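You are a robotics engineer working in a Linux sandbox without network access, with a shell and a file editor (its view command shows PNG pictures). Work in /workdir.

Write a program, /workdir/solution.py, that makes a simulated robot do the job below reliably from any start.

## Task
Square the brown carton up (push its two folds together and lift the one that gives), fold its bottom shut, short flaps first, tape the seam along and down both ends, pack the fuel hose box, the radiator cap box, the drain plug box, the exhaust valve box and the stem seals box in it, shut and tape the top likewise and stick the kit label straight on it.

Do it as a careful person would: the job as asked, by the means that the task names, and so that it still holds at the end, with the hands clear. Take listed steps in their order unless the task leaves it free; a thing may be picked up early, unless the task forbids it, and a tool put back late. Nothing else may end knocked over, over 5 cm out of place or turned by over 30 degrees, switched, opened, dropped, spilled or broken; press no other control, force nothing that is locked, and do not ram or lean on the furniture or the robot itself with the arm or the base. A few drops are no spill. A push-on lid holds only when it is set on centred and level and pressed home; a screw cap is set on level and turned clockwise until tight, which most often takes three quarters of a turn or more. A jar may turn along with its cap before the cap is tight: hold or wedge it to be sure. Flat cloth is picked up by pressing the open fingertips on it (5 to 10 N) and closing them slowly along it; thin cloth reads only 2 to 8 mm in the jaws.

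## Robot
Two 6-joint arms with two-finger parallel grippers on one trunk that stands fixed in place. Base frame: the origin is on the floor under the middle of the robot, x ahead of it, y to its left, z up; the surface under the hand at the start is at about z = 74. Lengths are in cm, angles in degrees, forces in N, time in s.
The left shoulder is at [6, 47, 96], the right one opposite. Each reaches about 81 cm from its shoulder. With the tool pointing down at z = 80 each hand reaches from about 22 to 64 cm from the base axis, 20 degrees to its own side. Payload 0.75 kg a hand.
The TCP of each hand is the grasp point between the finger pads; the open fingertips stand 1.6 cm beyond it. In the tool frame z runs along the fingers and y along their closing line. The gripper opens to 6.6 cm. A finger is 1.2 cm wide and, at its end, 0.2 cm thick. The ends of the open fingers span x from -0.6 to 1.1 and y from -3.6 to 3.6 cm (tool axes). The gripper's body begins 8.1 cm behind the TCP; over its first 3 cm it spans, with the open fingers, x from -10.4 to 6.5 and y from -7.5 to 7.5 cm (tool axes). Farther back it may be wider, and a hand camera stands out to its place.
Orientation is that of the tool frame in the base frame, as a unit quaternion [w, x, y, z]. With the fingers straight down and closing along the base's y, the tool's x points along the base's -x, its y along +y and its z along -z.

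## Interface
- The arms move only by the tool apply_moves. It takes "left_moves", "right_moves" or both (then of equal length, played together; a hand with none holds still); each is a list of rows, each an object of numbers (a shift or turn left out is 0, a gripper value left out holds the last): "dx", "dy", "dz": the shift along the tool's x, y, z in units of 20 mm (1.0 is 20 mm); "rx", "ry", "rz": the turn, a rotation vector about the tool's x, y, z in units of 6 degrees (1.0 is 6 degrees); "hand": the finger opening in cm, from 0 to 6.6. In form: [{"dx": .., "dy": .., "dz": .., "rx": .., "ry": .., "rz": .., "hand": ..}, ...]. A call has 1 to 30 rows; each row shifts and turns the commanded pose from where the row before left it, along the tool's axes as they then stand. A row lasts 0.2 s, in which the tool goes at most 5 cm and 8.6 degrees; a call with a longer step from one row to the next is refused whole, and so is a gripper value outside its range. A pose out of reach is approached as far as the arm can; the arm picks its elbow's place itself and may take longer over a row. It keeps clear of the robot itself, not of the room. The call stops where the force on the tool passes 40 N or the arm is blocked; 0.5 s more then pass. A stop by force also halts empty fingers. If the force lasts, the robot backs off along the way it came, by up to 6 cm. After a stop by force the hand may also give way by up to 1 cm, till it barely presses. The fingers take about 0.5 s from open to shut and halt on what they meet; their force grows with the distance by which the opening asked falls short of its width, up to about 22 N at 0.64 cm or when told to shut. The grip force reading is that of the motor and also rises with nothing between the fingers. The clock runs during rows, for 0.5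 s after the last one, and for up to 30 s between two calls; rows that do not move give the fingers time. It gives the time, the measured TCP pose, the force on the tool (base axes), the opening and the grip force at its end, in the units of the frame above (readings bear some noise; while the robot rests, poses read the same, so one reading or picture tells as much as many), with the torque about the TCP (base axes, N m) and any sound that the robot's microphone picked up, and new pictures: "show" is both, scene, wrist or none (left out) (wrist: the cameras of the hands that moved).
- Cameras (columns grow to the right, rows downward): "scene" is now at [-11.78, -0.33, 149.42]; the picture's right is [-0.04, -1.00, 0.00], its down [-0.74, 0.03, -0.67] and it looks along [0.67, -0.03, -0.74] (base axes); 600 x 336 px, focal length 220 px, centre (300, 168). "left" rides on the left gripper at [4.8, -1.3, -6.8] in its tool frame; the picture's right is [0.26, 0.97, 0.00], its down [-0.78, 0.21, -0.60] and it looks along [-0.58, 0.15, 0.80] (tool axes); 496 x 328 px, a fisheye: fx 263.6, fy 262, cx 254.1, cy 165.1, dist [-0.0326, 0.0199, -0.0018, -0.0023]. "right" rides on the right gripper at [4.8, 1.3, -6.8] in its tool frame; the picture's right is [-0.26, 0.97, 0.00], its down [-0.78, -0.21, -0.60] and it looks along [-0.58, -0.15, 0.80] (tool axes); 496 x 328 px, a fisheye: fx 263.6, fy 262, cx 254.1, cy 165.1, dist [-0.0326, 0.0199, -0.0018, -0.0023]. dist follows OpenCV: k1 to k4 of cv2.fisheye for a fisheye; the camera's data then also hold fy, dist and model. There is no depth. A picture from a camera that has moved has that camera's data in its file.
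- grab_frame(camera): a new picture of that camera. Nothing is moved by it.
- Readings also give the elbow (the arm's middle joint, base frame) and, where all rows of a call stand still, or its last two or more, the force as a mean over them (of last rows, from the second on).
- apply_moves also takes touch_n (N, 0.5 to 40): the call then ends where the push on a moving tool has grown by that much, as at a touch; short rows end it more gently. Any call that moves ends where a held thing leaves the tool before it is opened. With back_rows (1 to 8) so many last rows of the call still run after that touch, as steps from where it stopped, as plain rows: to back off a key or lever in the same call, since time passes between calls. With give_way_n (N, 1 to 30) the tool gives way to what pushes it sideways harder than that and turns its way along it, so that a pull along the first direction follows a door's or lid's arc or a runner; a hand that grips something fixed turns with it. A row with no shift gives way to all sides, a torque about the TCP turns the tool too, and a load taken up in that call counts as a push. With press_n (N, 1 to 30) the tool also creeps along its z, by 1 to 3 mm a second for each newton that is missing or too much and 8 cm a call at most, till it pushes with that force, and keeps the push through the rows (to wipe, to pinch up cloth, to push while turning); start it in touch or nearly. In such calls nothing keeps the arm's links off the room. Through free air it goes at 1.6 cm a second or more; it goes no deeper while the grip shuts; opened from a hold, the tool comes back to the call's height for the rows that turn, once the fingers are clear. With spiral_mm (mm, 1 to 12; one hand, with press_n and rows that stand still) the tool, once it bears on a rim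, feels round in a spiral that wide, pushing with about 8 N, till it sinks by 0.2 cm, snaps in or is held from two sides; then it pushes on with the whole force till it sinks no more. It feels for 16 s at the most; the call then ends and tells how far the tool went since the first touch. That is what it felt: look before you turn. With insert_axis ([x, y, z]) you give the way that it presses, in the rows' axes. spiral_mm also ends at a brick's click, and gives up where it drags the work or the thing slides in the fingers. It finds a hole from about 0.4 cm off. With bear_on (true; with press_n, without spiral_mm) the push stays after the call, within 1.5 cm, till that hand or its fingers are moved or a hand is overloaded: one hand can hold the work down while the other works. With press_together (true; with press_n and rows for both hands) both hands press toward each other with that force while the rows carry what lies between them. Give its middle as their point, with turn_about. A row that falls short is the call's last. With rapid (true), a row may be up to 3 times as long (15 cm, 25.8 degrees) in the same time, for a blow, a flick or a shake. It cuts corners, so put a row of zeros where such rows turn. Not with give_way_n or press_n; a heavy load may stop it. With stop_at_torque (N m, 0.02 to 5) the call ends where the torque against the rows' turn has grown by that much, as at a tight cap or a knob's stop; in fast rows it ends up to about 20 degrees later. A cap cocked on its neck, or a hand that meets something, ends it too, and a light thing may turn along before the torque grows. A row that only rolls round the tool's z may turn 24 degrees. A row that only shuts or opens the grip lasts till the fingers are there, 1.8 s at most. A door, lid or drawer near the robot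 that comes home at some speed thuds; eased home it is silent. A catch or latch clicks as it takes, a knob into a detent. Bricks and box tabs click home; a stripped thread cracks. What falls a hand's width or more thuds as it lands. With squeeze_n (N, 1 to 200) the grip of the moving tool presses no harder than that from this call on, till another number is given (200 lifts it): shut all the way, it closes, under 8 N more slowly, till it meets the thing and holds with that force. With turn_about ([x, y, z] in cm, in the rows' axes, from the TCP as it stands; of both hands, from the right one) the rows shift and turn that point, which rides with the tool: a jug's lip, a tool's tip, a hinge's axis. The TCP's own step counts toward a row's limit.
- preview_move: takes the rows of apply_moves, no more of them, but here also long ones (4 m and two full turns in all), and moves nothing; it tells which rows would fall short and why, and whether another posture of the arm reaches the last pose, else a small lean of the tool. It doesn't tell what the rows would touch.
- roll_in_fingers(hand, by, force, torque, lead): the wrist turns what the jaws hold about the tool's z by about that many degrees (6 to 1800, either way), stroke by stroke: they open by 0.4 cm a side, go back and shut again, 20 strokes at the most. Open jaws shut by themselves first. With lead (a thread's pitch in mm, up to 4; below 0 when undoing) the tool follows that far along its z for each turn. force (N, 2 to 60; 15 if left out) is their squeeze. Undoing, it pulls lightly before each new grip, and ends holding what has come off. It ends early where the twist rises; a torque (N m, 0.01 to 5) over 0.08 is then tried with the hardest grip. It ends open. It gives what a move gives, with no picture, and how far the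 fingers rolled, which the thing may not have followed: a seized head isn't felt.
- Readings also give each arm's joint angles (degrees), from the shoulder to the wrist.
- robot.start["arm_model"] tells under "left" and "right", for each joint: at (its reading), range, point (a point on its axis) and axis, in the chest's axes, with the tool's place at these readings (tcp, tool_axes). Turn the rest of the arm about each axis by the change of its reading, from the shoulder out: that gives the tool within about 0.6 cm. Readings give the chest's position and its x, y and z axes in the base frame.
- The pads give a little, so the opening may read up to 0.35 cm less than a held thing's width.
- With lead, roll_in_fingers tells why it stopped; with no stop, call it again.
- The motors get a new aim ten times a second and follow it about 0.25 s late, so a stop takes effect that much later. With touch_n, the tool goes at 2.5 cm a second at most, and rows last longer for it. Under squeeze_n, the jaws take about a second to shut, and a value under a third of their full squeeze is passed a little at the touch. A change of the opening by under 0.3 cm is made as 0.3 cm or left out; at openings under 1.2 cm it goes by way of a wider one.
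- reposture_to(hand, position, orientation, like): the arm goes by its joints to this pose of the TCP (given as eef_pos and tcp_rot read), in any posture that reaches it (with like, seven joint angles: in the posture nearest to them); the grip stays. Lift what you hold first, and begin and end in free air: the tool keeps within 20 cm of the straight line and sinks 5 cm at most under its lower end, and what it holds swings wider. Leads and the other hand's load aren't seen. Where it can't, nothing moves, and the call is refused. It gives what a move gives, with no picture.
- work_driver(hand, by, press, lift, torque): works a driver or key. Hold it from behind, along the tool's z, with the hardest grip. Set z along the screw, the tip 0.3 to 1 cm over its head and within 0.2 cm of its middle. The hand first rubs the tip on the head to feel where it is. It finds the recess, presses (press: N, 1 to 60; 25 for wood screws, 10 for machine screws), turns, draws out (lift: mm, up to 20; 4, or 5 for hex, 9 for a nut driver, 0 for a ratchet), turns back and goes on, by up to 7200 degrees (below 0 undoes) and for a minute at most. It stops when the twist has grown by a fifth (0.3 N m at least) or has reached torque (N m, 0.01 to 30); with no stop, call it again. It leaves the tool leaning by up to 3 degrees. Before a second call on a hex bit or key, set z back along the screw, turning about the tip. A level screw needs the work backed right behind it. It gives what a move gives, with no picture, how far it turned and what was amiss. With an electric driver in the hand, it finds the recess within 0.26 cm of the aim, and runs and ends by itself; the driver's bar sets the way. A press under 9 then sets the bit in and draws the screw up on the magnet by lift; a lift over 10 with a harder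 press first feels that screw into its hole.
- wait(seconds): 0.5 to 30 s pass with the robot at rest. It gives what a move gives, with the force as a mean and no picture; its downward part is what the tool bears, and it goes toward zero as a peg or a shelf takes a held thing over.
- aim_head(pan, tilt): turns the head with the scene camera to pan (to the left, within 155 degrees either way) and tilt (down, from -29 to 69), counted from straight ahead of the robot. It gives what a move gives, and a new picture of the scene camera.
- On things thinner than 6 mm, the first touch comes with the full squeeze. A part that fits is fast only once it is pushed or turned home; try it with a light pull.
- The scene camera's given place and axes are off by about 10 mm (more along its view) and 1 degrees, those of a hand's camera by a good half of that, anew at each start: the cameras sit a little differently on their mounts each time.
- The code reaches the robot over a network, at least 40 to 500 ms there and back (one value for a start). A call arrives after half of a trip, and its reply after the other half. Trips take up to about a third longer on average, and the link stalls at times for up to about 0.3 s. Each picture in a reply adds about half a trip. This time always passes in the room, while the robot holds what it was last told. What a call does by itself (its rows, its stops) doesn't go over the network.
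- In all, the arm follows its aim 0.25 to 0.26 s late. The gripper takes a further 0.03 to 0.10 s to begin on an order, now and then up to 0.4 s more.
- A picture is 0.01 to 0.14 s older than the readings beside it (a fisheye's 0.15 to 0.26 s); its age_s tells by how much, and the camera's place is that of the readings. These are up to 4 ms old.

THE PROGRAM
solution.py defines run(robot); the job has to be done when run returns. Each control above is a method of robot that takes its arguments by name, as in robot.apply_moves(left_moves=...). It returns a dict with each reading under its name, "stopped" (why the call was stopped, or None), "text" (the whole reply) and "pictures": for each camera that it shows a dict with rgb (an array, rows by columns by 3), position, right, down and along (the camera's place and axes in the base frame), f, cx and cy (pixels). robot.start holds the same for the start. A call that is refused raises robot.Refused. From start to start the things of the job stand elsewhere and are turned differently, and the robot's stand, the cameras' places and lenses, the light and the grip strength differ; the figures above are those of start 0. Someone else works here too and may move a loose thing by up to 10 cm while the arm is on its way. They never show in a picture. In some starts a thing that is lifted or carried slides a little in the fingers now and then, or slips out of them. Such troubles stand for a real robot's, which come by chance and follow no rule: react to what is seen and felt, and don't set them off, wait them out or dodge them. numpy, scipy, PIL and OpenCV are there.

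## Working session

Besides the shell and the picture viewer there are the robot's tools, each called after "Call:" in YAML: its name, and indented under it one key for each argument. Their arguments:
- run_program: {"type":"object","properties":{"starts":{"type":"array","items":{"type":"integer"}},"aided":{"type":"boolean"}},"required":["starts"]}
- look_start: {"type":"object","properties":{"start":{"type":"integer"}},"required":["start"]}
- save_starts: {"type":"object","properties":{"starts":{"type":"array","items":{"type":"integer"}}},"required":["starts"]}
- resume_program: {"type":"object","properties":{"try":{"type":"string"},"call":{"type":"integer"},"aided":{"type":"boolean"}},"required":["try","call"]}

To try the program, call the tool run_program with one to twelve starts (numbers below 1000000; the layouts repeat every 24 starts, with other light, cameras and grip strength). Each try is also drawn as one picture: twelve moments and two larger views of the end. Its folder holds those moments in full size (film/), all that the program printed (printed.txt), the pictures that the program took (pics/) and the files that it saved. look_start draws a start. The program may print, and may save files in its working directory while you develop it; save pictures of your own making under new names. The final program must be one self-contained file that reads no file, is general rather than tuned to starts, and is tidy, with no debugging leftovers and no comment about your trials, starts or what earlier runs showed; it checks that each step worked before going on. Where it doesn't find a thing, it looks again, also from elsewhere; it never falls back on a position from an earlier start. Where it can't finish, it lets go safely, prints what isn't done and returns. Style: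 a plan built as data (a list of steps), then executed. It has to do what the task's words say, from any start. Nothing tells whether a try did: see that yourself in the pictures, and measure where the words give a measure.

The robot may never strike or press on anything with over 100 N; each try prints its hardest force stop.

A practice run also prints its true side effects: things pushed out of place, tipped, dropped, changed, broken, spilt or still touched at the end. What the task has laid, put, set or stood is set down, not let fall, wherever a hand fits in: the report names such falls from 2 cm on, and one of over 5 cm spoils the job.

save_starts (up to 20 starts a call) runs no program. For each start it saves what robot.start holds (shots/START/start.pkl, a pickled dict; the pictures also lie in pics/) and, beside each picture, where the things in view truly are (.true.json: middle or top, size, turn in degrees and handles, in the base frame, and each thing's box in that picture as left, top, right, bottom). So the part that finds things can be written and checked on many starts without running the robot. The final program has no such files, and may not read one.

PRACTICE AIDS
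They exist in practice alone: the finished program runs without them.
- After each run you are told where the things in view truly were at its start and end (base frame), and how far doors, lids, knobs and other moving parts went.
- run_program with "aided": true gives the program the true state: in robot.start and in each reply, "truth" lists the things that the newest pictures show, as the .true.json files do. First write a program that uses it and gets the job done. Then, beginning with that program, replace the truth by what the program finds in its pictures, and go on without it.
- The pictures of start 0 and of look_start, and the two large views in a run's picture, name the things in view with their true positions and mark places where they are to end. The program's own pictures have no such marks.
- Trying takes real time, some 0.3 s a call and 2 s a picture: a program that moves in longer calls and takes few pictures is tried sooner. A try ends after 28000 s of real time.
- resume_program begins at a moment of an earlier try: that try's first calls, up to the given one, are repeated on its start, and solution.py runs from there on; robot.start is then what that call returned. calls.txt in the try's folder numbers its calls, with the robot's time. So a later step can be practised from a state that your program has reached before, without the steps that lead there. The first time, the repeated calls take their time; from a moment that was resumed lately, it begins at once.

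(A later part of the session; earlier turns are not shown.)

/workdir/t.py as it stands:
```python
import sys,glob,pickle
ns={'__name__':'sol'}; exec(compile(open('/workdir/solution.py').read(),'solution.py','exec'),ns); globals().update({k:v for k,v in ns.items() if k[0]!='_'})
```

```bash
cd /workdir && cat src/carton.py src/vision.py src/eyes.py src/eyes_true.py
```

```text
# ---------------------------------------------------------------- the carton

LENGTH, WIDTH, CARD, FLAP = 24.0, 17.0, 0.35, 8.6
WALLS = ('front', 'right', 'back', 'left')
PAIRS = {'long': ('front', 'back'), 'short': ('left', 'right')}
DECK = 5.08
HINGE_HEIGHT = {'front': DECK, 'back': DECK, 'right': 4.7, 'left': 4.7}
ENDS = {'bottom': -1, 'top': 1}


class Carton:
    """Own axes: x toward the left wall, y from front to back, z from bottom to top; origin in the middle."""

    def __init__(self, pose, square=90.0, flaps=None):
        self.pose, self.square = pose, square
        self.flaps = {(wall, end): 0.0 for wall in WALLS for end in ENDS} | (flaps or {})

    def wall(self, name):
        """Own-axes middle, direction along, outward normal and length of a wall."""
        side = vec(-cos(self.square), sin(self.square), 0)
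        middle, along, length = {'front': (-side * WIDTH / 2, X, LENGTH), 'back': (side * WIDTH / 2, -X, LENGTH),
                                 'left': (X * LENGTH / 2, side, WIDTH), 'right': (-X * LENGTH / 2, -side, WIDTH)}[name]
        out = vec(along[1], -along[0], 0)
        return middle + out * CARD / 2, along, out, length

    def flap(self, name, end):
        """Own-axes middle of the hinge, direction along it, direction to the free edge and length of a flap."""
        middle, along, out, length = self.wall(name)
        angle = self.flaps[name, end]
        return middle + Z * ENDS[end] * HINGE_HEIGHT[name], along, Z * ENDS[end] * cos(angle) - out * sin(angle), length - 0.45

    def blocks(self):
        panels = []
        for name in WALLS:
            middle, along, out, length = self.wall(name)
            panels.append([middle, along * (length + 0.2) / 2, Z * HINGE_HEIGHT[name], out * CARD / 2])
            for end in ENDS:
                hinge, _, way, breadth = self.flap(name, end)
                face = out * way[2] - Z * (way @ out)
                panels.append([hinge + way * FLAP / 2, along * breadth / 2, way * FLAP / 2, face * CARD / 2])
        return placed(self.pose, np.array(panels))

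    @property
    def end(self):
        """The end that is up."""
        return 'top' if self.pose.R[2, 2] > 0 else 'bottom'

    @property
    def stands(self):
        return bool(abs(self.pose.R[2, 2]) > 0.7)

    def upper(self, kind):
        return [self.flaps[wall, self.end] for wall in PAIRS[kind]]

    def long_wall(self, hand):
        """The long wall on this hand's side."""
        return 'front' if (hand == 'left') == (self.end == 'top') else 'back'

    def folded(self, angles):
        return Carton(self.pose, self.square, self.flaps | {(wall, self.end): angle for wall, angle in angles.items()})

    def varied(self, values):
        """The carton slid, turned, skewed and with its upper flaps folded by these values, resting on the table."""
        carton = self.folded({wall: self.flaps[wall, self.end] + more for wall, more in zip(WALLS, values[4:])})
        carton.pose, carton.square = self.pose.turned(Z, values[2]) + (*values[:2], 0), self.square + values[3]
        heights = carton.blocks()[:, :, 2]
        carton.pose.p[2] += TABLE - min(heights[:, 0] - np.abs(heights[:, 1:]).sum(1))
        return carton

    def carried(self, motion):
        """The carton after a rigid motion; opposite walls are alike, so the left one is kept on the left."""
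        pose = motion @ self.pose
        if pose.R[:, 0] @ vec(-1, 1, 0) > -0.1:
            return Carton(pose, self.square, self.flaps)
        opposite = dict(zip(WALLS, WALLS[2:] + WALLS[:2]))
        return Carton(pose @ Pose(R=rot(Z, 180)), self.square, {(opposite[wall], end): angle for (wall, end), angle in self.flaps.items()})


# ---------------------------------------------------------------- fitting blocks to pictures

def ramp(value, low, high):
    return np.clip((value - low) / (high - low), 0, 1)


def tint(hue, width, strength, rgb):
    """How well, from 0 to 1, colours match a hue (red 0, green 120, blue 240) of at least this strength."""
    r, g, b = np.moveaxis(rgb, -1, 0)
    chroma = (r - (g + b) / 2 + 0.866j * (g - b)) / (rgb.max(-1) + 0.1)
    off = np.abs(wrap(np.angle(chroma, deg=True) - hue))
    return ramp(np.abs(chroma), strength / 2, strength) * ramp(off, width + 6, width)


def whiteness(level, rgb):
    return 5 * np.log(np.maximum(rgb.min(-1) / level, 1))


def darkness(rgb):
    return ramp(rgb.max(-1), 0.62, 0.45) * ramp(rgb.min(-1) + 0.05, 0.65 * rgb.max(-1), 0.8 * rgb.max(-1) + 0.01)


# `edged` stuff has dark parts beside it; for other stuff a dark neighbour is the robot, in front of it.
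Stuff = namedtuple('Stuff', 'like edged', defaults=[False])


class View:
    """A picture, its colours scaled so that the grey table reads 1, and its camera (axes: right, down, along)."""

    def __init__(self, picture, pose, grey=1):
        self.pose, self.dist = pose, picture.get('dist')
        self.focal = vec(picture['f'], picture.get('fy', picture['f']))
        self.centre = vec(picture['cx'], picture['cy']) - 0.5
        self.rgb = (picture['rgb'] / grey).astype(np.float32)

    def pixels(self, points):
        """Where points, given in the camera's axes, show."""
        off = np.hypot(points[..., 0], points[..., 1]) + 1e-9
        angle = np.minimum(np.arctan2(off, points[..., 2]), 1.4)
        radius = np.tan(angle) if self.dist is None else angle * np.polyval([*self.dist[::-1], 1], angle**2)
        return self.centre + self.focal * points[..., :2] * (radius / off)[..., None]

    def colours(self, pixels, image=None):
        image = self.rgb if image is None else image.astype(np.float32)
        rows = pixels.reshape(-1, *pixels.shape[-2:]).astype(np.float32)
        return cv2.remap(image, rows, None, cv2.INTER_LINEAR).reshape(pixels.shape[:-1] + image.shape[2:])

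    def at(self, points, image=None):
        return self.colours(self.pixels(self.pose.inv() @ points), image)


def block(size, pose=Pose()):
    """A list of one block: its middle and its three half edges."""
    return np.vstack([pose.p, (pose.R * size).T / 2])[None]


def drum(radius, height, pose):
    """A cylinder, made of blocks."""
    return np.vstack([block((2 * radius, radius * 0.39, height), pose @ Pose(R=rot(Z, turn))) for turn in np.arange(0, 180, 22.5)])


def placed(pose, blocks):
    return blocks @ pose.R.T + np.outer((1, 0, 0, 0), pose.p)


def depths(blocks, rays):
    """Per block and ray from the origin: how many ray lengths away they meet."""
    inverse = np.linalg.inv(blocks[:, 1:])
    slope = rays @ inverse + 1e-12
    middle, half = blocks[:, :1] @ inverse / slope, 1 / np.abs(slope)
    enter, leave = (middle - half).max(-1), (middle + half).min(-1)
    return np.where((0 < enter) & (enter < leave), enter, np.inf)


class Outline:
    """Points along the edges of blocks that stand out in a view; `inner` ones have another block behind them."""

    def __init__(self, view, blocks):
        blocks = placed(view.pose.inv(), blocks)
        pixel = np.linalg.norm(blocks[:, 0], axis=1).mean() / view.focal[0]
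        eyes = -(blocks[:, :1] @ np.linalg.inv(blocks[:, 1:]))[:, 0]
        rows = []
        for n, axis, a, b in product(range(len(blocks)), range(3), (-1, 1), (-1, 1)):
            if (a * eyes[n, axis - 2] > 1) != (b * eyes[n, axis - 1] > 1):
                count = min(30, int(np.linalg.norm(blocks[n, axis + 1]) / pixel / 1.2))
                rows += [(n, axis + 1, 1, *([(2 * i + 1) / count - 1, a, b] * 2)[3 - axis:6 - axis]) for i in range(count)]
        (self.owner, axis), self.mix = np.array(rows)[:, :2].T.astype(int), np.array(rows)[:, 2:]
        points = self.points(blocks)
        reach = np.linalg.norm(points, axis=1)
        out = unit(np.cross(blocks[self.owner, axis], points))
        out *= (-np.sign(np.sum(out * blocks[self.owner, 0], axis=1)) * reach / view.focal[0])[:, None]
        behind, faces = (depths(blocks, points + 2.5 * out) - 1) * reach, unit(blocks[:, 3])
        flush = (np.abs(np.sum(faces[self.owner] * faces[behind.argmin(0)], axis=1)) > 0.9) & (behind.min(0) < 3)
        pixels = view.pixels(points)
        thin = np.isinf(depths(blocks, points - 2 * out).min(0))
        shown = (((depths(blocks, points).min(0) - 1) * reach > -0.6) & (behind.min(0) > -3) & ~flush & ~thin
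                 & (np.abs(pixels - view.centre) < view.centre).all(1))
        self.view, self.inner = view, np.isfinite(behind.min(0))[shown]
        self.owner, self.mix, self.out, self.pixels = self.owner[shown], self.mix[shown], out[shown], pixels[shown]
        self.normal = unit(view.pixels(points[shown] + self.out) - self.pixels)

    def points(self, blocks):
        return np.einsum('nk,nkj->nj', self.mix, blocks[self.owner])

    def shifts(self, blocks, camera):
        """By how many pixels the points move outward when the blocks and the camera's pose become these."""
        return np.sum((self.view.pixels(camera.inv() @ self.points(blocks)) - self.pixels) * self.normal, axis=1)

    def edges(self, stuff, radius):
        """Per point: how far out the picture has an edge of this stuff, and how clear it is."""
        steps = np.arange(-2 * radius - 3, 2 * radius + 3.1, 0.5)
        rgb = cv2.blur(self.view.colours(self.pixels[:, None] + steps[:, None] * self.normal[:, None]), (3, 1))
        like, hidden = stuff.like(rgb), darkness(rgb) * (not stuff.edged)
        slope = np.linalg.norm(rgb[:, 2:] - rgb[:, :-2], axis=-1)
        before, peak, after = slope[:, 2:-4], slope[:, 3:-3], slope[:, 4:-2]
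        contrast = ramp(peak / (np.linalg.norm(rgb[:, 4:-4], axis=-1) + 0.2), 0.02, 0.12)
        clear = np.where(self.inner[:, None], 0.6 * like[:, :-8] * like[:, 8:], np.clip(like[:, :-8] - like[:, 8:], 0, 1))
        clear *= contrast * (1 - hidden[:, 8:]) * (peak > before) * (peak >= after)
        offset = steps[4:-4] + np.clip((after - before) / (8 * peak - 4 * (before + after) + 1e-9), -0.25, 0.25)
        pick = np.arange(len(clear)), (clear * np.exp(-(offset / radius)**2 / 2)).argmax(1)
        return offset[pick], clear[pick]

    def support(self, stuff):
        """The length, in pixels, that lies on an edge, less that which plainly doesn't."""
        offset, clear = self.edges(stuff, 1.5)
        inside, beside = self.view.colours(self.pixels + np.multiply.outer((-2, 2), self.normal))
        plain = (1 - darkness(inside)) * (1 - darkness(beside))
        wrong = 1 - stuff.like(inside) + np.abs(stuff.like(beside) - self.inner)
        crowd = np.exp(-np.sum((self.pixels[:, None] - self.pixels)**2, axis=-1) / 12).sum(1)
        return np.sum((clear * np.exp(-offset**2 / 4) - plain * (0.25 + 0.5 * wrong)) * 6 / crowd)


def fit(views, shape, spread, stuff, radii=(4, 3, 2, 1.5, 1, 1), cameras=None):
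    """The values, within about `spread` of zero, that lay the blocks shape(values) on the pictures' edges.

    Also returns the share of the outline that then lies on an edge. With cameras(values) the views move too.
    """
    spread = np.asarray(spread, float)
    values, poses = np.zeros(len(spread)), [view.pose for view in views]
    cameras = cameras or (lambda values: poses)
    for radius in radii:
        for view, pose in zip(views, cameras(values)):
            view.pose = pose
        outlines = {n: outline for n, view in enumerate(views) for outline in [Outline(view, shape(values))] if len(outline.pixels)}
        if not outlines:
            return values, 0
        offset, clear = np.hstack([outline.edges(stuff, radius) for outline in outlines.values()])
        trials = [(shape(values + step), cameras(values + step)) for step in np.diag(spread / 100)]
        slopes = 100 * np.array([np.hstack([outline.shifts(blocks, moved[n]) for n, outline in outlines.items()])
                                 for blocks, moved in trials])
        step = np.zeros(len(spread))
        for tolerance in radius * vec(3, 2, 1.3, 1, 1):
            weighted = slopes * clear / (1 + ((offset - step @ slopes) / tolerance)**2)**2 / (6 * radius**2)
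            step = np.linalg.solve(weighted @ slopes.T + np.eye(len(spread)), weighted @ offset - values / spread)
        values += step * spread
    return values, np.mean(clear * np.exp(-((offset - step @ slopes) / radius)**2 / 2))


def nudge(values):
    return Pose(values[:3], turn_matrix(values[3:6]))


def best(options):
    """Of (thing, score) pairs, the one with the highest score."""
    return max(options, key=lambda option: option[1])


def locate(view, blocks, stuff, spots, turns):
    """Of these spots and turns about the vertical, the pose in which the blocks best cover the stuff, and how well."""
    like = np.minimum(stuff.like(view.rgb), 1)
    options = [(Pose(), -1)]
    for turn in turns if len(spots) else ():
        turned = placed(Pose(R=rot(Z, turn)), blocks)
        outline = Outline(view, placed(Pose(spots.mean(0)), turned))
        points, out = outline.points(turned)[~outline.inner], outline.out[~outline.inner] @ view.pose.R.T
        scores = sum(view.at(spots[:, None] + points - gap * out, like) - view.at(spots[:, None] + points + gap * out, like)
                     for gap in (1, 3)).mean(1) / 2
        options.append((Pose(spots[scores.argmax()], rot(Z, turn)), scores.max()))
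    return best(options)


def grid(xs, ys, z, step):
    return np.array([(x, y, z) for x in np.arange(*xs, step) for y in np.arange(*ys, step)])


def slid(values):
    return Pose([*values[:2], 0], rot(Z, values[2]))


def find(views, blocks, stuff, guess, spread, radii=(2, 1.5, 1, 1)):
    """The pose of a rigid thing near a guess, and the share of its outline that shows."""
    values, match = fit(views, lambda values: placed(guess @ nudge(values), blocks), spread, stuff, radii)
    return guess @ nudge(values), match


# ---------------------------------------------------------------- seeing the things

CARDBOARD, RED_OR_TAPE = Stuff(partial(tint, 34, 9, 0.26)), Stuff(partial(tint, 16, 22, 0.5), True)
GUN_RED, PAPER = Stuff(partial(tint, 0, 9, 0.3), True), Stuff(partial(whiteness, 0.9), True)
BOX_STUFF = {'fuel hose box': Stuff(partial(tint, 125, 40, 0.18)), 'radiator cap box': Stuff(partial(tint, 213, 15, 0.3)),
             'drain plug box': Stuff(partial(tint, 47, 5, 0.4)), 'stem seals box': Stuff(partial(tint, 3, 8, 0.3)),
             'exhaust valve box': Stuff(partial(whiteness, 1.1))}
WHITE_BOX = 'exhaust valve box'
SHADE = 0.65
LEVEL, CLOSE = (1.5, 1.5, 0.15, 0.3, 0.3, 8), (24, 12, 6, 3, 2, 2)
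HANDLE, HUB = block((2.05, 13.35, 2.55), Pose([3.3, 23.35, 0])), Pose([5.8, 10.5, 0])
GUN = np.vstack([HANDLE, drum(3.75, 0.2, HUB + 2.45 * Z)])
LOADED_GUN = np.vstack([HANDLE, drum(5.3, 4.9, HUB), block((11.6, 0.05, 4.8), Pose([3.8, 2.65, 0], rot(Z, 31)))])
LABEL = block((7.6, 11.4, 0.05))


def box_shape(name):
    """What stands out from the table: of the white box only its top."""
    length, width, height = BOXES[name]
    return block((length, width, 0.1), Pose(height / 2 * Z)) if name == WHITE_BOX else block(BOXES[name])


def like_box(name, rgb):
    """How well colours suit a box with its labels: unlike the table and the other boxes, best its own colour."""
    foreign = np.max([stuff.like(rgb) for other, stuff in BOX_STUFF.items() if other not in (name, WHITE_BOX)], axis=0)
    return 0.4 * np.minimum(BOX_STUFF[name].like(rgb), 1) + 0.6 * ramp(np.abs(rgb - 1).max(-1), 0.1, 0.25) * (1 - foreign)


class Eyes:
    """The three cameras, and what they show of the things."""

    def __init__(self, rig):
        self.rig = rig
        self.mount = dict.fromkeys(CAMERAS, Pose())
        self.grey = dict.fromkeys(CAMERAS, 1)
        self.head = self.table = None

    def view(self, camera='scene'):
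        picture = self.rig.robot.grab_frame(camera=camera)['pictures'][camera]
        pose = Pose(picture['position'], frame(picture['along'], x=picture['right'])) @ self.mount[camera]
        if camera == 'scene':
            self.head = pose.p
        return View(picture, self.rig.correction(camera) @ pose if camera in HANDS else pose, self.grey[camera])

    def calibrate(self, shots):
        """Finds the joints' zeros and the cameras' mounts from shots (camera, joints, view) of the flat carton."""
        for camera in CAMERAS:
            views = [view for name, _, view in shots if name == camera]
            rgb = np.vstack([view.at(grid((30, 60), (-35, 50), TABLE, 2)) for view in views])
            plain = rgb[np.ptp(rgb, axis=1) < 0.24 * rgb.max(1)]
            self.grey[camera] = np.median(plain[plain[:, 1] > 0.6 * np.percentile(plain[:, 1], 85)], axis=0)
            for view in views:
                view.rgb /= self.grey[camera]
        flat = lying(Pose(), 2).blocks()
        ground, _ = locate(shots[0][2], flat, CARDBOARD, grid((20, 60), (-25, 20), TABLE, 1.5), range(-40, 41, 5))

        def parts(values):
            return (ground @ slid(values), dict(zip(HANDS, values[3:15].reshape(2, 6))),
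                    dict(zip(CAMERAS, map(nudge, values[15:].reshape(3, 6)))))

        def cameras(values, read=[view.pose for _, _, view in shots]):
            _, zero, mount = parts(values)
            return [(pose if q is None else pose_for(name, q + zero[name]) @ pose_for(name, q).inv() @ pose) @ mount[name]
                    for (name, q, _), pose in zip(shots, read)]
        spread = [2, 2, 3] + 2 * [0.8, 0.5, 0.5, 2.5, 2.5, 3] + [1, 1, 1.5, 1, 1, 1] + 2 * [0.5, 0.5, 1, 0.4, 0.4, 0.4]
        values, match = fit([view for _, _, view in shots], lambda values: placed(parts(values)[0], flat), spread, CARDBOARD,
                            (25, 16, 10, 6, 4, 3, 2, 1.5, 1, 1), cameras)
        self.match = match
        if match < 0.22:
            return None
        ground, self.rig.zero, self.mount = parts(values)
        spots = grid((10, 80), (-50, 90), TABLE, 1)
        rgb = shots[0][2].at(spots).reshape(70, 140, 3)
        grey = ndimage.binary_opening((np.ptp(rgb, axis=-1) < 0.08 * rgb.max(-1)) & (rgb.min(-1) > 0.7), iterations=2)
        self.table = ConvexHull(spots[grey.ravel(), :2]).equations
        return lying(ground, 2)

    def carton(self, guesses):
        """The carton as it is, from guesses at it, the likeliest first."""
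        view = self.view()

        def merit(carton):
            surprises = [[5 * (rank > 0) + max(0, abs(angle - guess.flaps[flap]) - 12) for flap, angle in carton.flaps.items()]
                         for rank, guess in enumerate(guesses)]
            return Outline(view, carton.blocks()).support(CARDBOARD) - np.min(surprises, axis=0).clip(0, 18).sum()

        def refined(carton):
            spread = [2, 2, 5, 0.1 if carton.square < 10 else 4 if carton.square > 80 else 10] + 4 * [8 if carton.stands else 1]
            return carton.varied(fit([view], lambda values: carton.varied(values).blocks(), spread, CARDBOARD)[0])
        options = []
        for reach, turn in (12, 30), (36, 90):
            for rank, guess in enumerate(guesses):
                guess = guess.varied(np.zeros(8))
                here = Pose(guess.pose.p)
                spots = here @ grid((-reach, reach), (-reach, reach), 0, 1.2)
                there, _ = locate(view, placed(here.inv(), guess.blocks()), CARDBOARD, spots, range(-turn, turn + 1, 10))
                options += [(carton, merit(carton) - 3 * (rank > 0)) for carton in map(refined, (guess, guess.carried(there @ here.inv())))]
            carton, score = best(options)
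            if score > 0:
                break
        for wall in WALLS * carton.stands:
            other = max((carton.folded({wall: angle}) for angle in range(-48, 121, 8)), key=merit)
            if merit(other) > merit(carton) + 3:
                carton = refined(other)
        self.match = merit(carton)
        return carton if self.match > -40 else None

    def slid_carton(self, carton):
        """The carton, which may have slid a little under the hands."""
        def varied(values):
            return carton.varied(np.pad(values, (0, 5)))
        return varied(fit([self.view()], lambda values: varied(values).blocks(), (2, 2, 5), CARDBOARD, (6, 4, 3, 2, 1.5, 1, 1))[0])

    def boxes(self, names, camera='scene'):
        """The poses of those of these boxes that the camera sees on the table."""
        view, found = self.view(camera), {}
        table = np.where(np.abs(view.rgb - 1).max(-1, keepdims=True) < 0.3, view.rgb, 1)
        view.rgb /= cv2.medianBlur((table * 128).astype(np.uint8), 41) / 128
        spots = grid((18, 76), (-30, 80), TABLE, 0.7)
        spots = spots[self.on_table(spots) > 0]
        for name in filter(names.__contains__, BOX_STUFF):
            size, stuff = BOXES[name], Stuff(partial(like_box, name), True)
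            middles = spots + size[2] / 2 * Z
            colour = cv2.GaussianBlur(np.minimum(BOX_STUFF[name].like(view.rgb), 1), (0, 0), 6)
            middles = middles[view.at(middles, colour - np.maximum(0.04, 0.65 * cv2.dilate(colour, np.ones((21, 21))))) > 0]
            guess, cover = locate(view, block(size), stuff, middles, range(0, 180, 10))
            pose, match = find([view], block(size), stuff, guess, LEVEL)
            self.match = cover, match
            if match > 0.15:
                found[name] = pose
                spots = spots[(np.abs(pose.inv() @ spots) > np.divide(size, 2) + 1).any(1)]
        return found

    def box(self, name, guess, shaded=False):
        views = [self.view('left')]
        views[0].rgb /= SHADE if shaded else 1
        pose, self.match = best(find(views, box_shape(name), BOX_STUFF[name], guess.turned(Z, turn), LEVEL, CLOSE) for turn in (0, 30, -30, 90))
        return pose if self.match > (0.1 if shaded else 0.3) else None

    def shows_inside(self, name, top):
        """Whether the left hand's camera sees a box's colour in the carton under this deck."""
        rgb = self.view('left').at(top @ grid((-11, 11), (-7.5, 7.5), -6, 0.5)) / SHADE
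        return (BOX_STUFF[name].like(rgb) > 0.5).mean() > 0.01

    def gun(self):
        view = self.view()
        spots = grid((15, 72), (-80, 10), TABLE + 2.9, 1)
        spots = spots[view.at(spots, cv2.blur(GUN_RED.like(view.rgb), (5, 5))) > 0.2]
        middle = Pose(-HANDLE[0, 0])
        guess, _ = locate(view, placed(middle, GUN), GUN_RED, spots, range(0, 360, 5))
        pose, self.match = find([view], GUN, GUN_RED, guess @ middle, LEVEL)
        return pose if self.match > 0.3 else None

    def near_gun(self, guess):
        pose, self.match = find([self.view('right')], GUN, GUN_RED, guess, LEVEL, CLOSE)
        return pose if self.match > 0.3 else None

    def held_gun(self, hold):
        """The right hand's pose in the axes of the gun that it holds, from a guess at it."""
        hand = self.rig.pose('right')
        views = [self.view('right'), self.view()]
        jaws, self.match = best(find(views, placed(hold.inv(), GUN), GUN_RED, hand @ Pose(R=rot(Y, droop)), (1, 0.3, 1, 2, 8, 2), CLOSE)
                                for droop in (0, 15, -15))
        hub, self.match = find(views[1:], placed(HUB.inv(), LOADED_GUN), RED_OR_TAPE, jaws @ hold.inv() @ HUB, (0.8, 0.8, 4, 14, 4, 4), (4, 3, 3, 2, 2, 1.5, 1))
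        return HUB @ hub.inv() @ hand

    def label(self):
        view = self.view()
        guess, _ = locate(view, LABEL, PAPER, grid((32, 76), (-62, -12), TABLE + 7.5, 0.7), range(-150, -29, 6))
        pose, self.match = find([view], LABEL, PAPER, guess, LEVEL)
        return pose if self.match > 0.4 else None

    def near_label(self, guess):
        pose, self.match = find([self.view('right')], LABEL, PAPER, guess, LEVEL, CLOSE)
        return pose if self.match > 0.2 else None

    def laid_label(self, guess):
        view, turn = self.view(), Pose(R=guess.R)
        there, _ = locate(view, placed(turn, LABEL), PAPER, guess.p + grid((-7, 7), (-7, 7), 0, 0.5), range(-30, 31, 5))
        pose, self.match = find([view], LABEL, PAPER, there @ turn, LEVEL)
        return pose if self.match > 0.25 else None

    def taped(self, camera, top, start, end):
        """The share of a stretch of the seam that is under tape; beyond the deck's ends the stretch runs down the walls."""
        run = np.arange(start, end, 0.25)
        x = np.clip(run, -LENGTH / 2 - CARD, LENGTH / 2 + CARD)
        points = np.column_stack([x, 0 * x, -np.abs(run - x)])[:, None] + np.outer(np.arange(-6, 6.1, 0.5), Y)
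        rgb = cv2.blur(self.view(camera).at(top @ points), (1, 3))
        richness = 1 - rgb[..., 2] / (rgb[..., 0] + 0.01)
        bare = np.median(richness[:, [0, 1, 2, -3, -2, -1]], axis=0).max()
        return (richness[:, [11, 13]] > bare + 0.07).all(1).mean()

    def on_table(self, points):
        """How far inside the table's edge the points lie."""
        return -(points[:, :2] @ self.table[:, :2].T + self.table[:, 2]).max(1)


RealEyes = Eyes
def cerr(c, t):
    if c.pose.gap(t.pose)[1] > 120:
        o = dict(zip(WALLS, WALLS[2:] + WALLS[:2])); c = Carton(c.pose @ Pose(R=rot(Z, 180)), c.square, {(o[w], e): a for (w, e), a in c.flaps.items()})
    d = np.r_[c.pose.p - t.pose.p, c.pose.gap(t.pose)[1], (c.square - t.square) * t.sq_seen, [c.flaps[w, t.end] - t.seen.get((w, t.end), c.flaps[w, t.end]) for w in WALLS]]
    if min(c.upper('long')) > 70: d[[6, 8]] = 0
    return d
def perr(P, T, per=180): return None if P is None or T is None else np.r_[P.p - T.p, wrap(heading(P.R[:, 0]) - heading(T.R[:, 0]), per)]
def judge(e, kind, a, res):
    g = e.rig; m = np.round(e.match, 2) if hasattr(e, 'match') else ''
    def say(name, P, T, tol=0.7):
        d = perr(P, T)
        if P is None or d is not None and (abs(d) > [tol, tol, tol, 6 * tol]).any(): print('   EYE', kind, name[:9], d, m)
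    if kind == 'carton':
        t = true_carton(g)
        if t and res:
            d = cerr(res, t); print('     T:', cstr(t), f'EYE {d} {m}' if (abs(d) > [.9, .9, .9, 3, 4, 22, 22, 22, 22]).any() else '')
    if kind == 'taped' and res < 1: print('   taped', a[2], round(res, 2))
    if kind == 'boxes':
        for n in a[0]: say(n, (res or {}).get(n), true_pose(g, n), 1.5)
    if kind == 'box': say(a[0], res, true_pose(g, a[0]))
    if kind in ('gun', 'near_gun'): say('', res, res and true_gun(g, res), 1)
    if kind in ('label', 'near_label', 'laid_label', 'held_label'): say('', res, true_pose(g, 'kit label'))
    if kind == 'laid_label': P = a[0].inv() @ true_pose(g, 'kit label'); print('label off', P.p, round(heading(P.R[:, 0])), m)
    if kind == 'held_gun' and 'sight_roller' not in [l.name for l in traceback.extract_stack()]:
        G = g.pose('right') @ res.inv(); P = true_gun(g, G); top = deck(true_carton(g)).inv(); gap = res.gap(gun_grip(46))
        if abs(top.R @ (G.p - P.p)).max() > 1.2 or gap[0] > 1.5 or gap[1] > 14: print('  gun at', top @ P.p, 'eye', top.R @ (G.p - P.p), 'hold', res.p, round(heading(-res.R[1:, 2])), np.array(gap), m)
def _watch(kind):
    f = getattr(Eyes, kind)
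    def g(e, *a):
        if not isinstance(e.rig.robot, Spy) or PICS.get('busy'): return f(e, *a)
        PICS.clear(); PICS['busy'] = 1; res = None; arg = copy.deepcopy(a) if kind != 'calibrate' else None
        if kind == 'calibrate':
            raw = [(n, q, dict(f=v.focal[0], fy=v.focal[1], cx=v.centre[0] + .5, cy=v.centre[1] + .5, dist=v.dist, rgb=v.rgb.astype(np.uint8)), v.pose) for n, q, v in a[0]]
        try: res = f(e, *a)
        finally:
            del PICS['busy']; who = [l.name for l in traceback.extract_stack()]; who = who[who.index('run') + 1]
            if kind == 'calibrate': arg = raw, e.grey, e.mount, e.rig.zero, e.table
            with open(f'rec{e.rig.robot.n // 150}.pkl', 'ab') as fh:
                pickle.dump(dict(kind=kind, who=who, n=e.rig.robot.n, args=arg, res=res, pics=dict(PICS), truth=truth(e.rig), reply={k: v for k, v in e.rig.reply.items() if k not in ('pictures', 'truth')}), fh)
        if e.rig.robot.truth:
            try:
                if kind == 'calibrate': print('cal %.2f' % e.match, res.pose.p - true_carton(e.rig).pose.p)
                judge(e, kind, a, res)
            except Exception as x: print('judge', x)
        return res
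    setattr(Eyes, kind, g)
PICS = {}
for _k in list(vars(Eyes)):
    if _k[0] != '_' and _k not in ('view', 'on_table'): _watch(_k)
```

Call:
run_program:
  starts: [2027,2030,2056,2063]
  aided: true

```text
start 2027: the program ran to its end; ended at 1177 s after 610 calls; force stops 0; side effects: none; picture: runs/131_start2027/film.png
truly, at the start (base frame, cm): brown carton middle [42.2, 5.7, 74.2], turned -103.0 degrees; fuel hose box middle [52.0, 38.5, 76.0], turned -80.0 degrees; brown carton inside top [37.9, 6.7, 82.8], turned -103.0 degrees; radiator cap box middle [31.4, 49.8, 76.0], turned 28.0 degrees; drain plug box middle [40.8, 37.3, 75.3], turned 167.0 degrees; exhaust valve box middle [64.2, 25.9, 75.4], turned -120.0 degrees; stem seals box middle [60.4, 35.7, 75.1], turned -13.0 degrees; kit label middle [53.4, -29.6, 81.5], turned -91.0 degrees; brown carton back bottom flap middle [29.2, -8.7, 75.2], turned to 0.0 degrees (shut 90.0, open 0.0); brown carton front bottom flap middle [33.1, 7.8, 74.2], turned to 0.0 degrees (shut 90.0, open 0.0); brown carton back wall middle [38.4, -10.9, 75.2], turned to 178.0 degrees (shut 90.0, open 0.0); brown carton left bottom flap middle [34.3, 11.2, 74.9], turned to 0.0 degrees (shut 90.0, open 0.0); brown carton left wall middle [43.0, 9.1, 74.9], turned to 2.0 degrees (shut 90.0, open 0.0); brown carton back top flap middle [47.5, -13.0, 75.2], turned to 0.0 degrees (shut 90.0, open 0.0); brown carton front top flap middle [51.4, 3.5, 74.2], turned to 0.0 degrees (shut 90.0, open 0.0); brown carton left top flap middle [51.8, 7.0, 74.9], turned to 0.0 degrees (shut 90.0, open 0.0)
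truly, at the end (base frame, cm): brown carton middle [40.1, 0.1, 79.2], turned -30.0 degrees; fuel hose box middle [34.4, -7.9, 76.5], turned -120.0 degrees; brown carton inside top [35.8, -7.4, 74.8], turned -30.0 degrees; radiator cap box middle [29.0, -4.9, 79.3], turned 59.0 degrees; drain plug box middle [29.3, -4.8, 76.0], turned -119.0 degrees; exhaust valve box middle [38.2, -10.2, 76.0], turned -119.0 degrees; stem seals box middle [35.2, -8.1, 79.6], turned 60.0 degrees; kit label middle [33.4, -11.4, 84.5], turned -121.0 degrees; brown carton back top flap middle [34.1, -11.4, 84.3], turned to 90.1 degrees (shut 90.0, open 0.0); brown carton back wall middle [31.9, -15.2, 79.2], turned to 91.7 degrees (shut 90.0, open 0.0); brown carton right top flap middle [42.8, -11.5, 83.5], turned to 96.1 degrees (shut 90.0, open 0.0); red tape gun middle [43.2, -47.5, 76.9], turned 88.0 degrees; brown carton right wall middle [46.6, -13.6, 79.2], turned to 88.3 degrees (shut 90.0, open 0.0); brown carton left top flap middle [29.3, -3.5, 83.9], turned to 90.0 degrees (shut 90.0, open 0.0); brown carton front top flap middle [38.0, -3.6, 84.3], turned to 90.2 degrees (shut 90.0, open 0.0); label feeder middle [56.0, -29.6, 77.7], turned -91.0 degrees
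truly, parts that move: brown carton back bottom flap turns from 90 (shut) to 0 (open) degrees: 0 at the start, -4.8 to 90.5 on the way, 90 at the end; brown carton front bottom flap turns from 90 (shut) to 0 (open) degrees: 0 at the start, -2.6 to 90.6 on the way, 90 at the end; brown carton back wall turns from 90 (shut) to 0 (open) degrees: 178 at the start, 70.1 to 178 on the way, 91.7 at the end; brown carton left bottom flap turns from 90 (shut) to 0 (open) degrees: 0 at the start, -10.2 to 172 on the way, 89.7 at the end; brown carton left wall turns from 90 (shut) to 0 (open) degrees: 2 at the start, 2 to 109.9 on the way, 88.3 at the end; brown carton back top flap turns from 90 (shut) to 0 (open) degrees: 0 at the start, -60.1 to 90.5 on the way, 90.1 at the end; brown carton front top flap turns from 90 (shut) to 0 (open) degrees: 0 at the start, -59.5 to 90.3 on the way, 90.2 at the end; brown carton left top flap turns from 90 (shut) to 0 (open) degrees: 0 at the start, -64.6 to 95.3 on the way, 90 at the end

start 2030: the program ran to its end; ended at 1194 s after 604 calls; force stops 0; side effects: none; picture: runs/131_start2030/film.png
truly, at the start (base frame, cm): brown carton middle [43.5, 13.5, 74.2], turned -90.0 degrees; fuel hose box middle [38.9, 54.5, 76.0], turned 36.0 degrees; brown carton inside top [39.0, 13.5, 82.8], turned -90.0 degrees; radiator cap box middle [53.1, 38.1, 76.0], turned -91.0 degrees; drain plug box middle [64.7, 33.7, 75.3], turned 153.0 degrees; exhaust valve box middle [33.4, 32.0, 75.4], turned 139.0 degrees; stem seals box middle [28.2, 46.9, 75.1], turned -84.0 degrees; kit label middle [58.5, -35.5, 81.5], turned -90.0 degrees; brown carton back bottom flap middle [34.1, -3.5, 75.2], turned to 0.0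 degrees (shut 90.0, open 0.0); brown carton front bottom flap middle [34.1, 13.5, 74.2], turned to 0.0 degrees (shut 90.0, open 0.0); brown carton back wall middle [43.5, -3.5, 75.2], turned to 178.0 degrees (shut 90.0, open 0.0); brown carton left bottom flap middle [34.5, 17.0, 74.9], turned to 0.0 degrees (shut 90.0, open 0.0); brown carton left wall middle [43.5, 17.0, 74.9], turned to 2.0 degrees (shut 90.0, open 0.0); brown carton back top flap middle [52.9, -3.5, 75.2], turned to 0.0 degrees (shut 90.0, open 0.0); brown carton front top flap middle [52.9, 13.5, 74.2], turned to 0.0 degrees (shut 90.0, open 0.0); brown carton left top flap middle [52.5, 17.0, 74.9], turned to 0.0 degrees (shut 90.0, open 0.0)
truly, at the end (base frame, cm): brown carton middle [41.9, 3.7, 79.2], turned -43.0 degrees; fuel hose box middle [34.6, -2.8, 76.5], turned 48.0 degrees; brown carton inside top [36.0, -2.7, 74.8], turned -43.0 degrees; radiator cap box middle [30.0, 1.4, 79.3], turned -133.0 degrees; drain plug box middle [30.4, 1.4, 76.0], turned -133.0 degrees; exhaust valve box middle [37.9, -5.8, 76.0], turned -131.0 degrees; stem seals box middle [35.1, -2.9, 79.6], turned 48.0 degrees; kit label middle [33.1, -5.6, 84.5], turned -133.0 degrees; red tape gun middle [35.2, -35.0, 76.9], turned 91.0 degrees; brown carton back top flap middle [33.4, -6.2, 84.3], turned to 90.1 degrees (shut 90.0, open 0.0); brown carton right top flap middle [41.9, -8.3, 83.5], turned to 96.0 degrees (shut 90.0, open 0.0); brown carton back wall middle [30.5, -9.4, 79.2], turned to 91.9 degrees (shut 90.0, open 0.0); brown carton right wall middle [45.1, -11.2, 79.2], turned to 88.1 degrees (shut 90.0, open 0.0); brown carton left top flap middle [30.5, 2.6, 83.9], turned to 90.0 degrees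 (shut 90.0, open 0.0); brown carton left wall middle [27.3, 5.5, 79.2], turned to 88.1 degrees (shut 90.0, open 0.0); brown carton front top flap middle [39.0, 0.5, 84.3], turned to 90.2 degrees (shut 90.0, open 0.0)
truly, parts that move: brown carton back bottom flap turns from 90 (shut) to 0 (open) degrees: 0 at the start, -4.9 to 90.4 on the way, 90 at the end; brown carton front bottom flap turns from 90 (shut) to 0 (open) degrees: 0 at the start, -1.5 to 90.5 on the way, 90 at the end; brown carton back wall turns from 90 (shut) to 0 (open) degrees: 178 at the start, 64.8 to 178 on the way, 91.9 at the end; brown carton left bottom flap turns from 90 (shut) to 0 (open) degrees: 0 at the start, -10.9 to 167.9 on the way, 89.7 at the end; brown carton left wall turns from 90 (shut) to 0 (open) degrees: 2 at the start, 2 to 115.2 on the way, 88.1 at the end; brown carton back top flap turns from 90 (shut) to 0 (open) degrees: 0 at the start, -60.3 to 90.4 on the way, 90.1 at the end; brown carton front top flap turns from 90 (shut) to 0 (open) degrees: 0 at the start, -59.9 to 90.3 on the way, 90.2 at the end; brown carton left top flap turns from 90 (shut) to 0 (open) degrees: 0 at the start, -66.7 to 94.9 on the way, 90 at the end

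start 2056: the program ran to its end; ended at 1331 s after 605 calls; force stops 0; side effects: none; picture: runs/131_start2056/film.png
truly, at the start (base frame, cm): brown carton middle [46.1, 13.0, 74.2], turned -82.0 degrees; fuel hose box middle [61.7, 32.5, 76.0], turned -132.0 degrees; brown carton inside top [41.7, 12.3, 82.8], turned -82.0 degrees; radiator cap box middle [50.1, 36.3, 76.0], turned 50.0 degrees; drain plug box middle [35.1, 42.2, 75.3], turned 53.0 degrees; exhaust valve box middle [66.1, 18.0, 75.4], turned 93.0 degrees; stem seals box middle [60.7, 49.8, 75.1], turned -5.0 degrees; kit label middle [46.5, -22.8, 81.5], turned -85.0 degrees; brown carton back bottom flap middle [39.1, -5.2, 75.2], turned to 0.0 degrees (shut 90.0, open 0.0); brown carton back wall middle [48.4, -3.9, 75.2], turned to 178.0 degrees (shut 90.0, open 0.0); brown carton front bottom flap middle [36.8, 11.7, 74.2], turned to 0.0 degrees (shut 90.0, open 0.0); brown carton left bottom flap middle [36.7, 15.2, 74.9], turned to 0.0 degrees (shut 90.0, open 0.0); brown carton left wall middle [45.6, 16.4, 74.9], turned to 2.0 degrees (shut 90.0, open 0.0); brown carton back top flap middle [57.7, -2.6, 75.2], turned to 0.0 degrees (shut 90.0, open 0.0); label feeder middle [49.1, -22.6, 77.7], turned -85.0 degrees; brown carton front top flap middle [55.4, 14.3, 74.2], turned to 0.0 degrees (shut 90.0, open 0.0)
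truly, at the end (base frame, cm): brown carton middle [40.5, 6.5, 79.2], turned -30.0 degrees; fuel hose box middle [34.7, -1.5, 76.5], turned -120.0 degrees; brown carton inside top [36.1, -1.0, 74.8], turned -30.0 degrees; radiator cap box middle [29.3, 1.9, 79.3], turned 60.0 degrees; drain plug box middle [29.6, 1.9, 76.0], turned 60.0 degrees; exhaust valve box middle [38.6, -3.5, 76.0], turned 60.0 degrees; stem seals box middle [35.2, -1.4, 79.6], turned 60.0 degrees; kit label middle [33.8, -4.6, 84.5], turned -119.0 degrees; red tape gun middle [35.6, -37.2, 76.9], turned 92.0 degrees; label feeder middle [49.1, -22.6, 77.7], turned -85.0 degrees; brown carton back top flap middle [34.4, -5.1, 84.3], turned to 90.0 degrees (shut 90.0, open 0.0); brown carton back wall middle [32.2, -8.8, 79.2], turned to 92.1 degrees (shut 90.0, open 0.0); brown carton right top flap middle [43.1, -5.3, 83.5], turned to 95.7 degrees (shut 90.0, open 0.0); brown carton left top flap middle [29.6, 3.0, 83.9], turned to 89.9 degrees (shut 90.0, open 0.0); brown carton front top flap middle [38.3, 2.8, 84.3], turned to 90.2 degrees (shut 90.0, open 0.0); brown carton left wall middle [25.8, 5.0, 79.2], turned to 87.9 degrees (shut 90.0, open 0.0)
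truly, parts that move: brown carton back bottom flap turns from 90 (shut) to 0 (open) degrees: 0 at the start, -4.6 to 90.5 on the way, 90 at the end; brown carton back wall turns from 90 (shut) to 0 (open) degrees: 178 at the start, 65.4 to 178 on the way, 92.1 at the end; brown carton front bottom flap turns from 90 (shut) to 0 (open) degrees: 0 at the start, -1.5 to 90.6 on the way, 90 at the end; brown carton left bottom flap turns from 90 (shut) to 0 (open) degrees: 0 at the start, -9.6 to 167.4 on the way, 89.7 at the end; brown carton left wall turns from 90 (shut) to 0 (open) degrees: 2 at the start, 2 to 114.6 on the way, 87.9 at the end; brown carton back top flap turns from 90 (shut) to 0 (open) degrees: 0 at the start, -60 to 90.4 on the way, 90 at the end; brown carton front top flap turns from 90 (shut) to 0 (open) degrees: 0 at the start, -61.4 to 90.3 on the way, 90.2 at the end; brown carton left top flap turns from 90 (shut) to 0 (open) degrees: 0 at the start, -68 to 97.8 on the way, 89.9 at the end

start 2063: the program ran to its end; ended at 1253 s after 597 calls; force stops 0; side effects: none; picture: runs/131_start2063/film.png
truly, at the start (base frame, cm): brown carton middle [31.6, 13.2, 74.2], turned -80.0 degrees; fuel hose box middle [39.7, 31.8, 76.0], turned -177.0 degrees; brown carton inside top [27.2, 12.4, 82.8], turned -80.0 degrees; radiator cap box middle [43.4, 39.6, 76.0], turned -22.0 degrees; drain plug box middle [30.9, 42.0, 75.3], turned 29.0 degrees; exhaust valve box middle [50.9, 14.6, 75.4], turned -79.0 degrees; stem seals box middle [26.5, 31.2, 75.1], turned -96.0 degrees; kit label middle [43.4, -32.4, 81.5], turned -65.0 degrees; brown carton back wall middle [34.5, -3.6, 75.2], turned to 178.0 degrees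 (shut 90.0, open 0.0); brown carton back bottom flap middle [25.2, -5.1, 75.2], turned to 0.0 degrees (shut 90.0, open 0.0); brown carton back top flap middle [43.7, -2.0, 75.2], turned to 0.0 degrees (shut 90.0, open 0.0); brown carton front bottom flap middle [22.4, 11.6, 74.2], turned to 0.0 degrees (shut 90.0, open 0.0); brown carton left bottom flap middle [22.2, 15.1, 74.9], turned to 0.0 degrees (shut 90.0, open 0.0); brown carton left wall middle [31.1, 16.6, 74.9], turned to 2.0 degrees (shut 90.0, open 0.0); brown carton front top flap middle [40.9, 14.7, 74.2], turned to 0.0 degrees (shut 90.0, open 0.0); brown carton left top flap middle [39.9, 18.1, 74.9], turned to 0.0 degrees (shut 90.0, open 0.0)
truly, at the end (base frame, cm): brown carton middle [41.2, 4.0, 79.2], turned -41.0 degrees; fuel hose box middle [33.8, -3.1, 76.5], turned -131.0 degrees; brown carton inside top [35.5, -2.6, 74.8], turned -41.0 degrees; radiator cap box middle [29.3, 1.3, 79.3], turned 49.0 degrees; drain plug box middle [29.6, 1.0, 76.0], turned 49.0 degrees; exhaust valve box middle [37.1, -5.8, 76.0], turned -130.0 degrees; stem seals box middle [34.3, -3.5, 79.6], turned -131.0 degrees; kit label middle [32.4, -5.9, 84.5], turned -130.0 degrees; red tape gun middle [29.1, -35.5, 76.9], turned 90.0 degrees; label feeder middle [45.8, -31.3, 77.7], turned -65.0 degrees; brown carton back top flap middle [33.2, -6.3, 84.3], turned to 90.2 degrees (shut 90.0, open 0.0); brown carton right top flap middle [41.7, -8.1, 83.4], turned to 97.2 degrees (shut 90.0, open 0.0); brown carton back wall middle [30.4, -9.6, 79.2], turned to 92.2 degrees (shut 90.0, open 0.0); brown carton right wall middle [45.0, -10.8, 79.2], turned to 87.8 degrees (shut 90.0, open 0.0); brown carton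 left top flap middle [29.9, 2.4, 83.9], turned to 90.0 degrees (shut 90.0, open 0.0); brown carton left wall middle [26.5, 5.1, 79.2], turned to 87.8 degrees (shut 90.0, open 0.0)
truly, parts that move: brown carton back wall turns from 90 (shut) to 0 (open) degrees: 178 at the start, 67 to 178 on the way, 92.2 at the end; brown carton back bottom flap turns from 90 (shut) to 0 (open) degrees: 0 at the start, -4.8 to 90.5 on the way, 90 at the end; brown carton back top flap turns from 90 (shut) to 0 (open) degrees: 0 at the start, -57.6 to 90.5 on the way, 90.2 at the end; brown carton front bottom flap turns from 90 (shut) to 0 (open) degrees: 0 at the start, -3.3 to 90.5 on the way, 90 at the end; brown carton left bottom flap turns from 90 (shut) to 0 (open) degrees: 0 at the start, -10.8 to 165.5 on the way, 89.7 at the end; brown carton left wall turns from 90 (shut) to 0 (open) degrees: 2 at the start, 2 to 113 on the way, 87.8 at the end; brown carton front top flap turns from 90 (shut) to 0 (open) degrees: 0 at the start, -62.7 to 90.3 on the way, 90.2 at the end; brown carton left top flap turns from 90 (shut) to 0 (open) degrees: 0 at the start, -67.6 to 95.1 on the way, 90 at the end
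```

```bash
cd /workdir; L=14 ./sum.sh 131; cat sum.sh; cat dry.py
```

```text
== 131_start2027 @610 t1175 12 press_label
 !! stop at call 558 row 11 (right hand): the held thing left the tool
TROUBLE lay_gun_down:1555 the held thing slipped out
label off [ 0.3 -0.2 0.2] -2 0.74
label off [ 0.3 -0.7 0.2] -2 0.95
label off [ 0.4 -0.7 0.2] -2 0.94
DONE
== 131_start2030 @604 t1192 12 press_label
 !! stop at call 343 row 1 (left hand): the held thing left the tool
TROUBLE pack:1649 the held thing slipped out
label off [-0.2 0.6 0.6] 1 0.75
label off [-0.1 -0.1 0.2] -1 0.99
label off [-0.1 -0.1 0.2] 0 0.99
DONE
== 131_start2056 @605 t1328 12 press_label
label off [-0.2 -0.5 0.2] 1 0.73
label off [-0.1 -1.1 0.2] 1 0.98
label off [-0.2 -1.1 0.2] 1 0.98
DONE
== 131_start2063 @597 t1251 12 press_label
label off [-0.4 0.5 0.4] 1 0.77
label off [-0.3 -0.2 0.2] 1 0.96
label off [-0.3 -0.2 0.2] 1 0.97
DONE
#!/bin/bash
# sum.sh [RUN]: troubles and the last mark of each try
cd /workdir; N=${1:-$(ls runs | tail -1 | cut -d_ -f1)}
for R in $(ls -dv runs/${N}_*); do echo "== ${R:5} $(grep '^@' $R/printed.txt | grep -v withdrawn | tail -1)"; grep -E "^TROUBLE|^Trouble|^Not done|^The job|CRASH|DONE|Error|!! |label off${2:+|$2}" $R/printed.txt | sed 's/  */ /g; s/; the comm.*//; s/a move was stopped.*//; s/the force on the tool passed its limit at/F/' | cut -c1-130 | head -${L:-8}; done
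#!/usr/bin/env python3
# dry.py RUN CALL: kinematic dry run of solution.py from a mark; the eyes return what is expected
from t import *
import t,io,contextlib
ns=t.ns; picklable()
def dry(run,call=None):
    E=list(states(run+'/state3.pkl')); e=[e for e in E if e[1]==call][-1] if call else E[0]
    job=pickle.loads(e[4])
    if job.bench is None: return
    job.bench=choose_bench(job.gun,job.label); job.tapings=0; rig=job.rig; job.outcomes=[]; job.gun_home=job.gun
    class Fake:
        Refused=ValueError
        def __init__(s): s.P=dict(rig.sent); s.q={h:joints_for(h,s.P[h]) for h in HANDS}; s.w={h:2.0 for h in HANDS}; s.room=(99,); s.start=s.r(); s.t=0
        def r(s):
            d={'clock':0,'stopped':None,'text':'heard: '+'rip, '*12}
            for h in HANDS:
                q=joints_for(h,s.P[h],s.q[h]); s.q[h]=s.q[h] if q is None else q
                P=(pose_for(h,s.q[h]+rig.zero[h])@pose_for(h,s.q[h]).inv()).inv()@rig.aim[h]; x,y,z,w=Rotation.from_matrix(P.R).as_quat()
                d.update({h+'_eef_pos':P.p,h+'_tcp_rot':[w,x,y,z],h+'_joint angles':np.insert(s.q[h],2,0),h+'_force':[0,0,0],h+'_torque':[0,0,0],h+'_gripper_width':s.w[h]})
            return d
        def apply_moves(s,**k):
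            at=[f'{l.name}:{l.lineno}' for l in traceback.extract_stack() if l.filename=='solution.py' and l.name not in('call','move','_traced','_traced2','grip','approach','press','roll')][-1]
            s.t+=0.8+0.2*len(k.get('left_moves') or k['right_moves'])
            for h in HANDS:
                for r in k.get(h+'_moves',[]):
                    s.P[h]=s.P[h]@Pose(2*vec(r['dx'],r['dy'],r['dz']),turn_matrix(6*vec(r['rx'],r['ry'],r['rz']))); q=joints_for(h,s.P[h],s.q[h]); s.q[h]=s.q[h] if q is None else q
                    s.room=min(s.room,(round(joint_room(s.q[h])),h,at,s.q[h].round().tolist()))
            return s.r()
        def reposture_to(s,hand,position,orientation,like):
            w,x,y,z=orientation; s.P[hand]=Pose(position,Rotation.from_quat([x,y,z,w]).as_matrix()); s.q[hand]=np.delete(like,2); return s.r()
        def __getattr__(s,n): return lambda **k: s.r()
    Rig.lag=lambda s,h: vec(0,0.9*SIDE[h],0) if traceback.extract_stack()[-2].name=='break_open' and s.aim['left'].p[1]-s.aim['right'].p[1]<42 else s.pose(h).p-s.aim[h].p
    f=Fake(); rig.robot=Spy(f); rig.robot.job=job; job.taken_at=None; job.bare=set(TAPE_RUNS); job.bench.p[:2]=float(os.environ.get('BX',35.5)),float(os.environ.get('BY',job.bench.p[1])); ns['require']=lambda *a:0; ns['holds_gun']=ns['holds_card']=lambda *a:True; real=job.eyes
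    class Blind:
        head=vec(-12,0,149); slid_carton=held_gun=near_gun=near_label=held_label=laid_label=lambda s,g,*a: g
        on_table=staticmethod(real.on_table)
        def carton(s,g,*a,**k): return g[0].varied(np.zeros(8))
        def box(s,n,g,*a): f.w['left']=BOXES[n][1]; s.n=n; return g
        def boxes(s,n,*a):
            if [l.name for l in traceback.extract_stack()][-7]=='draw_near': job.boxes[s.n]=Pose([50,20,job.boxes[s.n].p[2]])
            return job.boxes
        def gun(s): return job.gun
        def label(s): return job.label
        def __getattr__(s,n): return lambda *a,**k: True
    spot=ns['free_spot']
    def fs(job,name,*a): job.boxes[name]=spot(job,name,*a); return job.boxes[name]
    ns['free_spot']=fs; job.eyes=Blind(); job.boxes={n:job.boxes.get(n) or Pose([40,50,76]) for n in (job.boxes if call else BOXES)}; step=e[2]; todo=[]
    while step<len(FLAT) and not FLAT[step][0].startswith(UNTIL): todo.append(FLAT[step][:1]+FLAT[step][2:]); step+=1
    try:
      for name,action,*args in todo:
        f.room=(99,)
        if name=='3 true_up': job.carton.square=80
        with contextlib.redirect_stdout(io.StringIO()): action(job,*args)
        if f.room[0]<5: print(name,*f.room)
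      print('dry ok',run[-10:],round(f.t),round(heading(job.bench.R[:,0])))
    except Trouble as x:
        print('DRY FAIL',run[-10:],name,x,[f'{l.name}:{l.lineno} {l.line[:70]}' for l in traceback.extract_tb(x.__traceback__) if l.filename=='solution.py' and l.name not in('move','_command','_traced','_traced2','in_step','swing')])
    ns['free_spot']=spot
for run in sorted(glob.glob(f'/workdir/runs/{sys.argv[1]}'+('' if 'start' in sys.argv[1] else '*'))): dry(run,*map(int,sys.argv[2:]))
```

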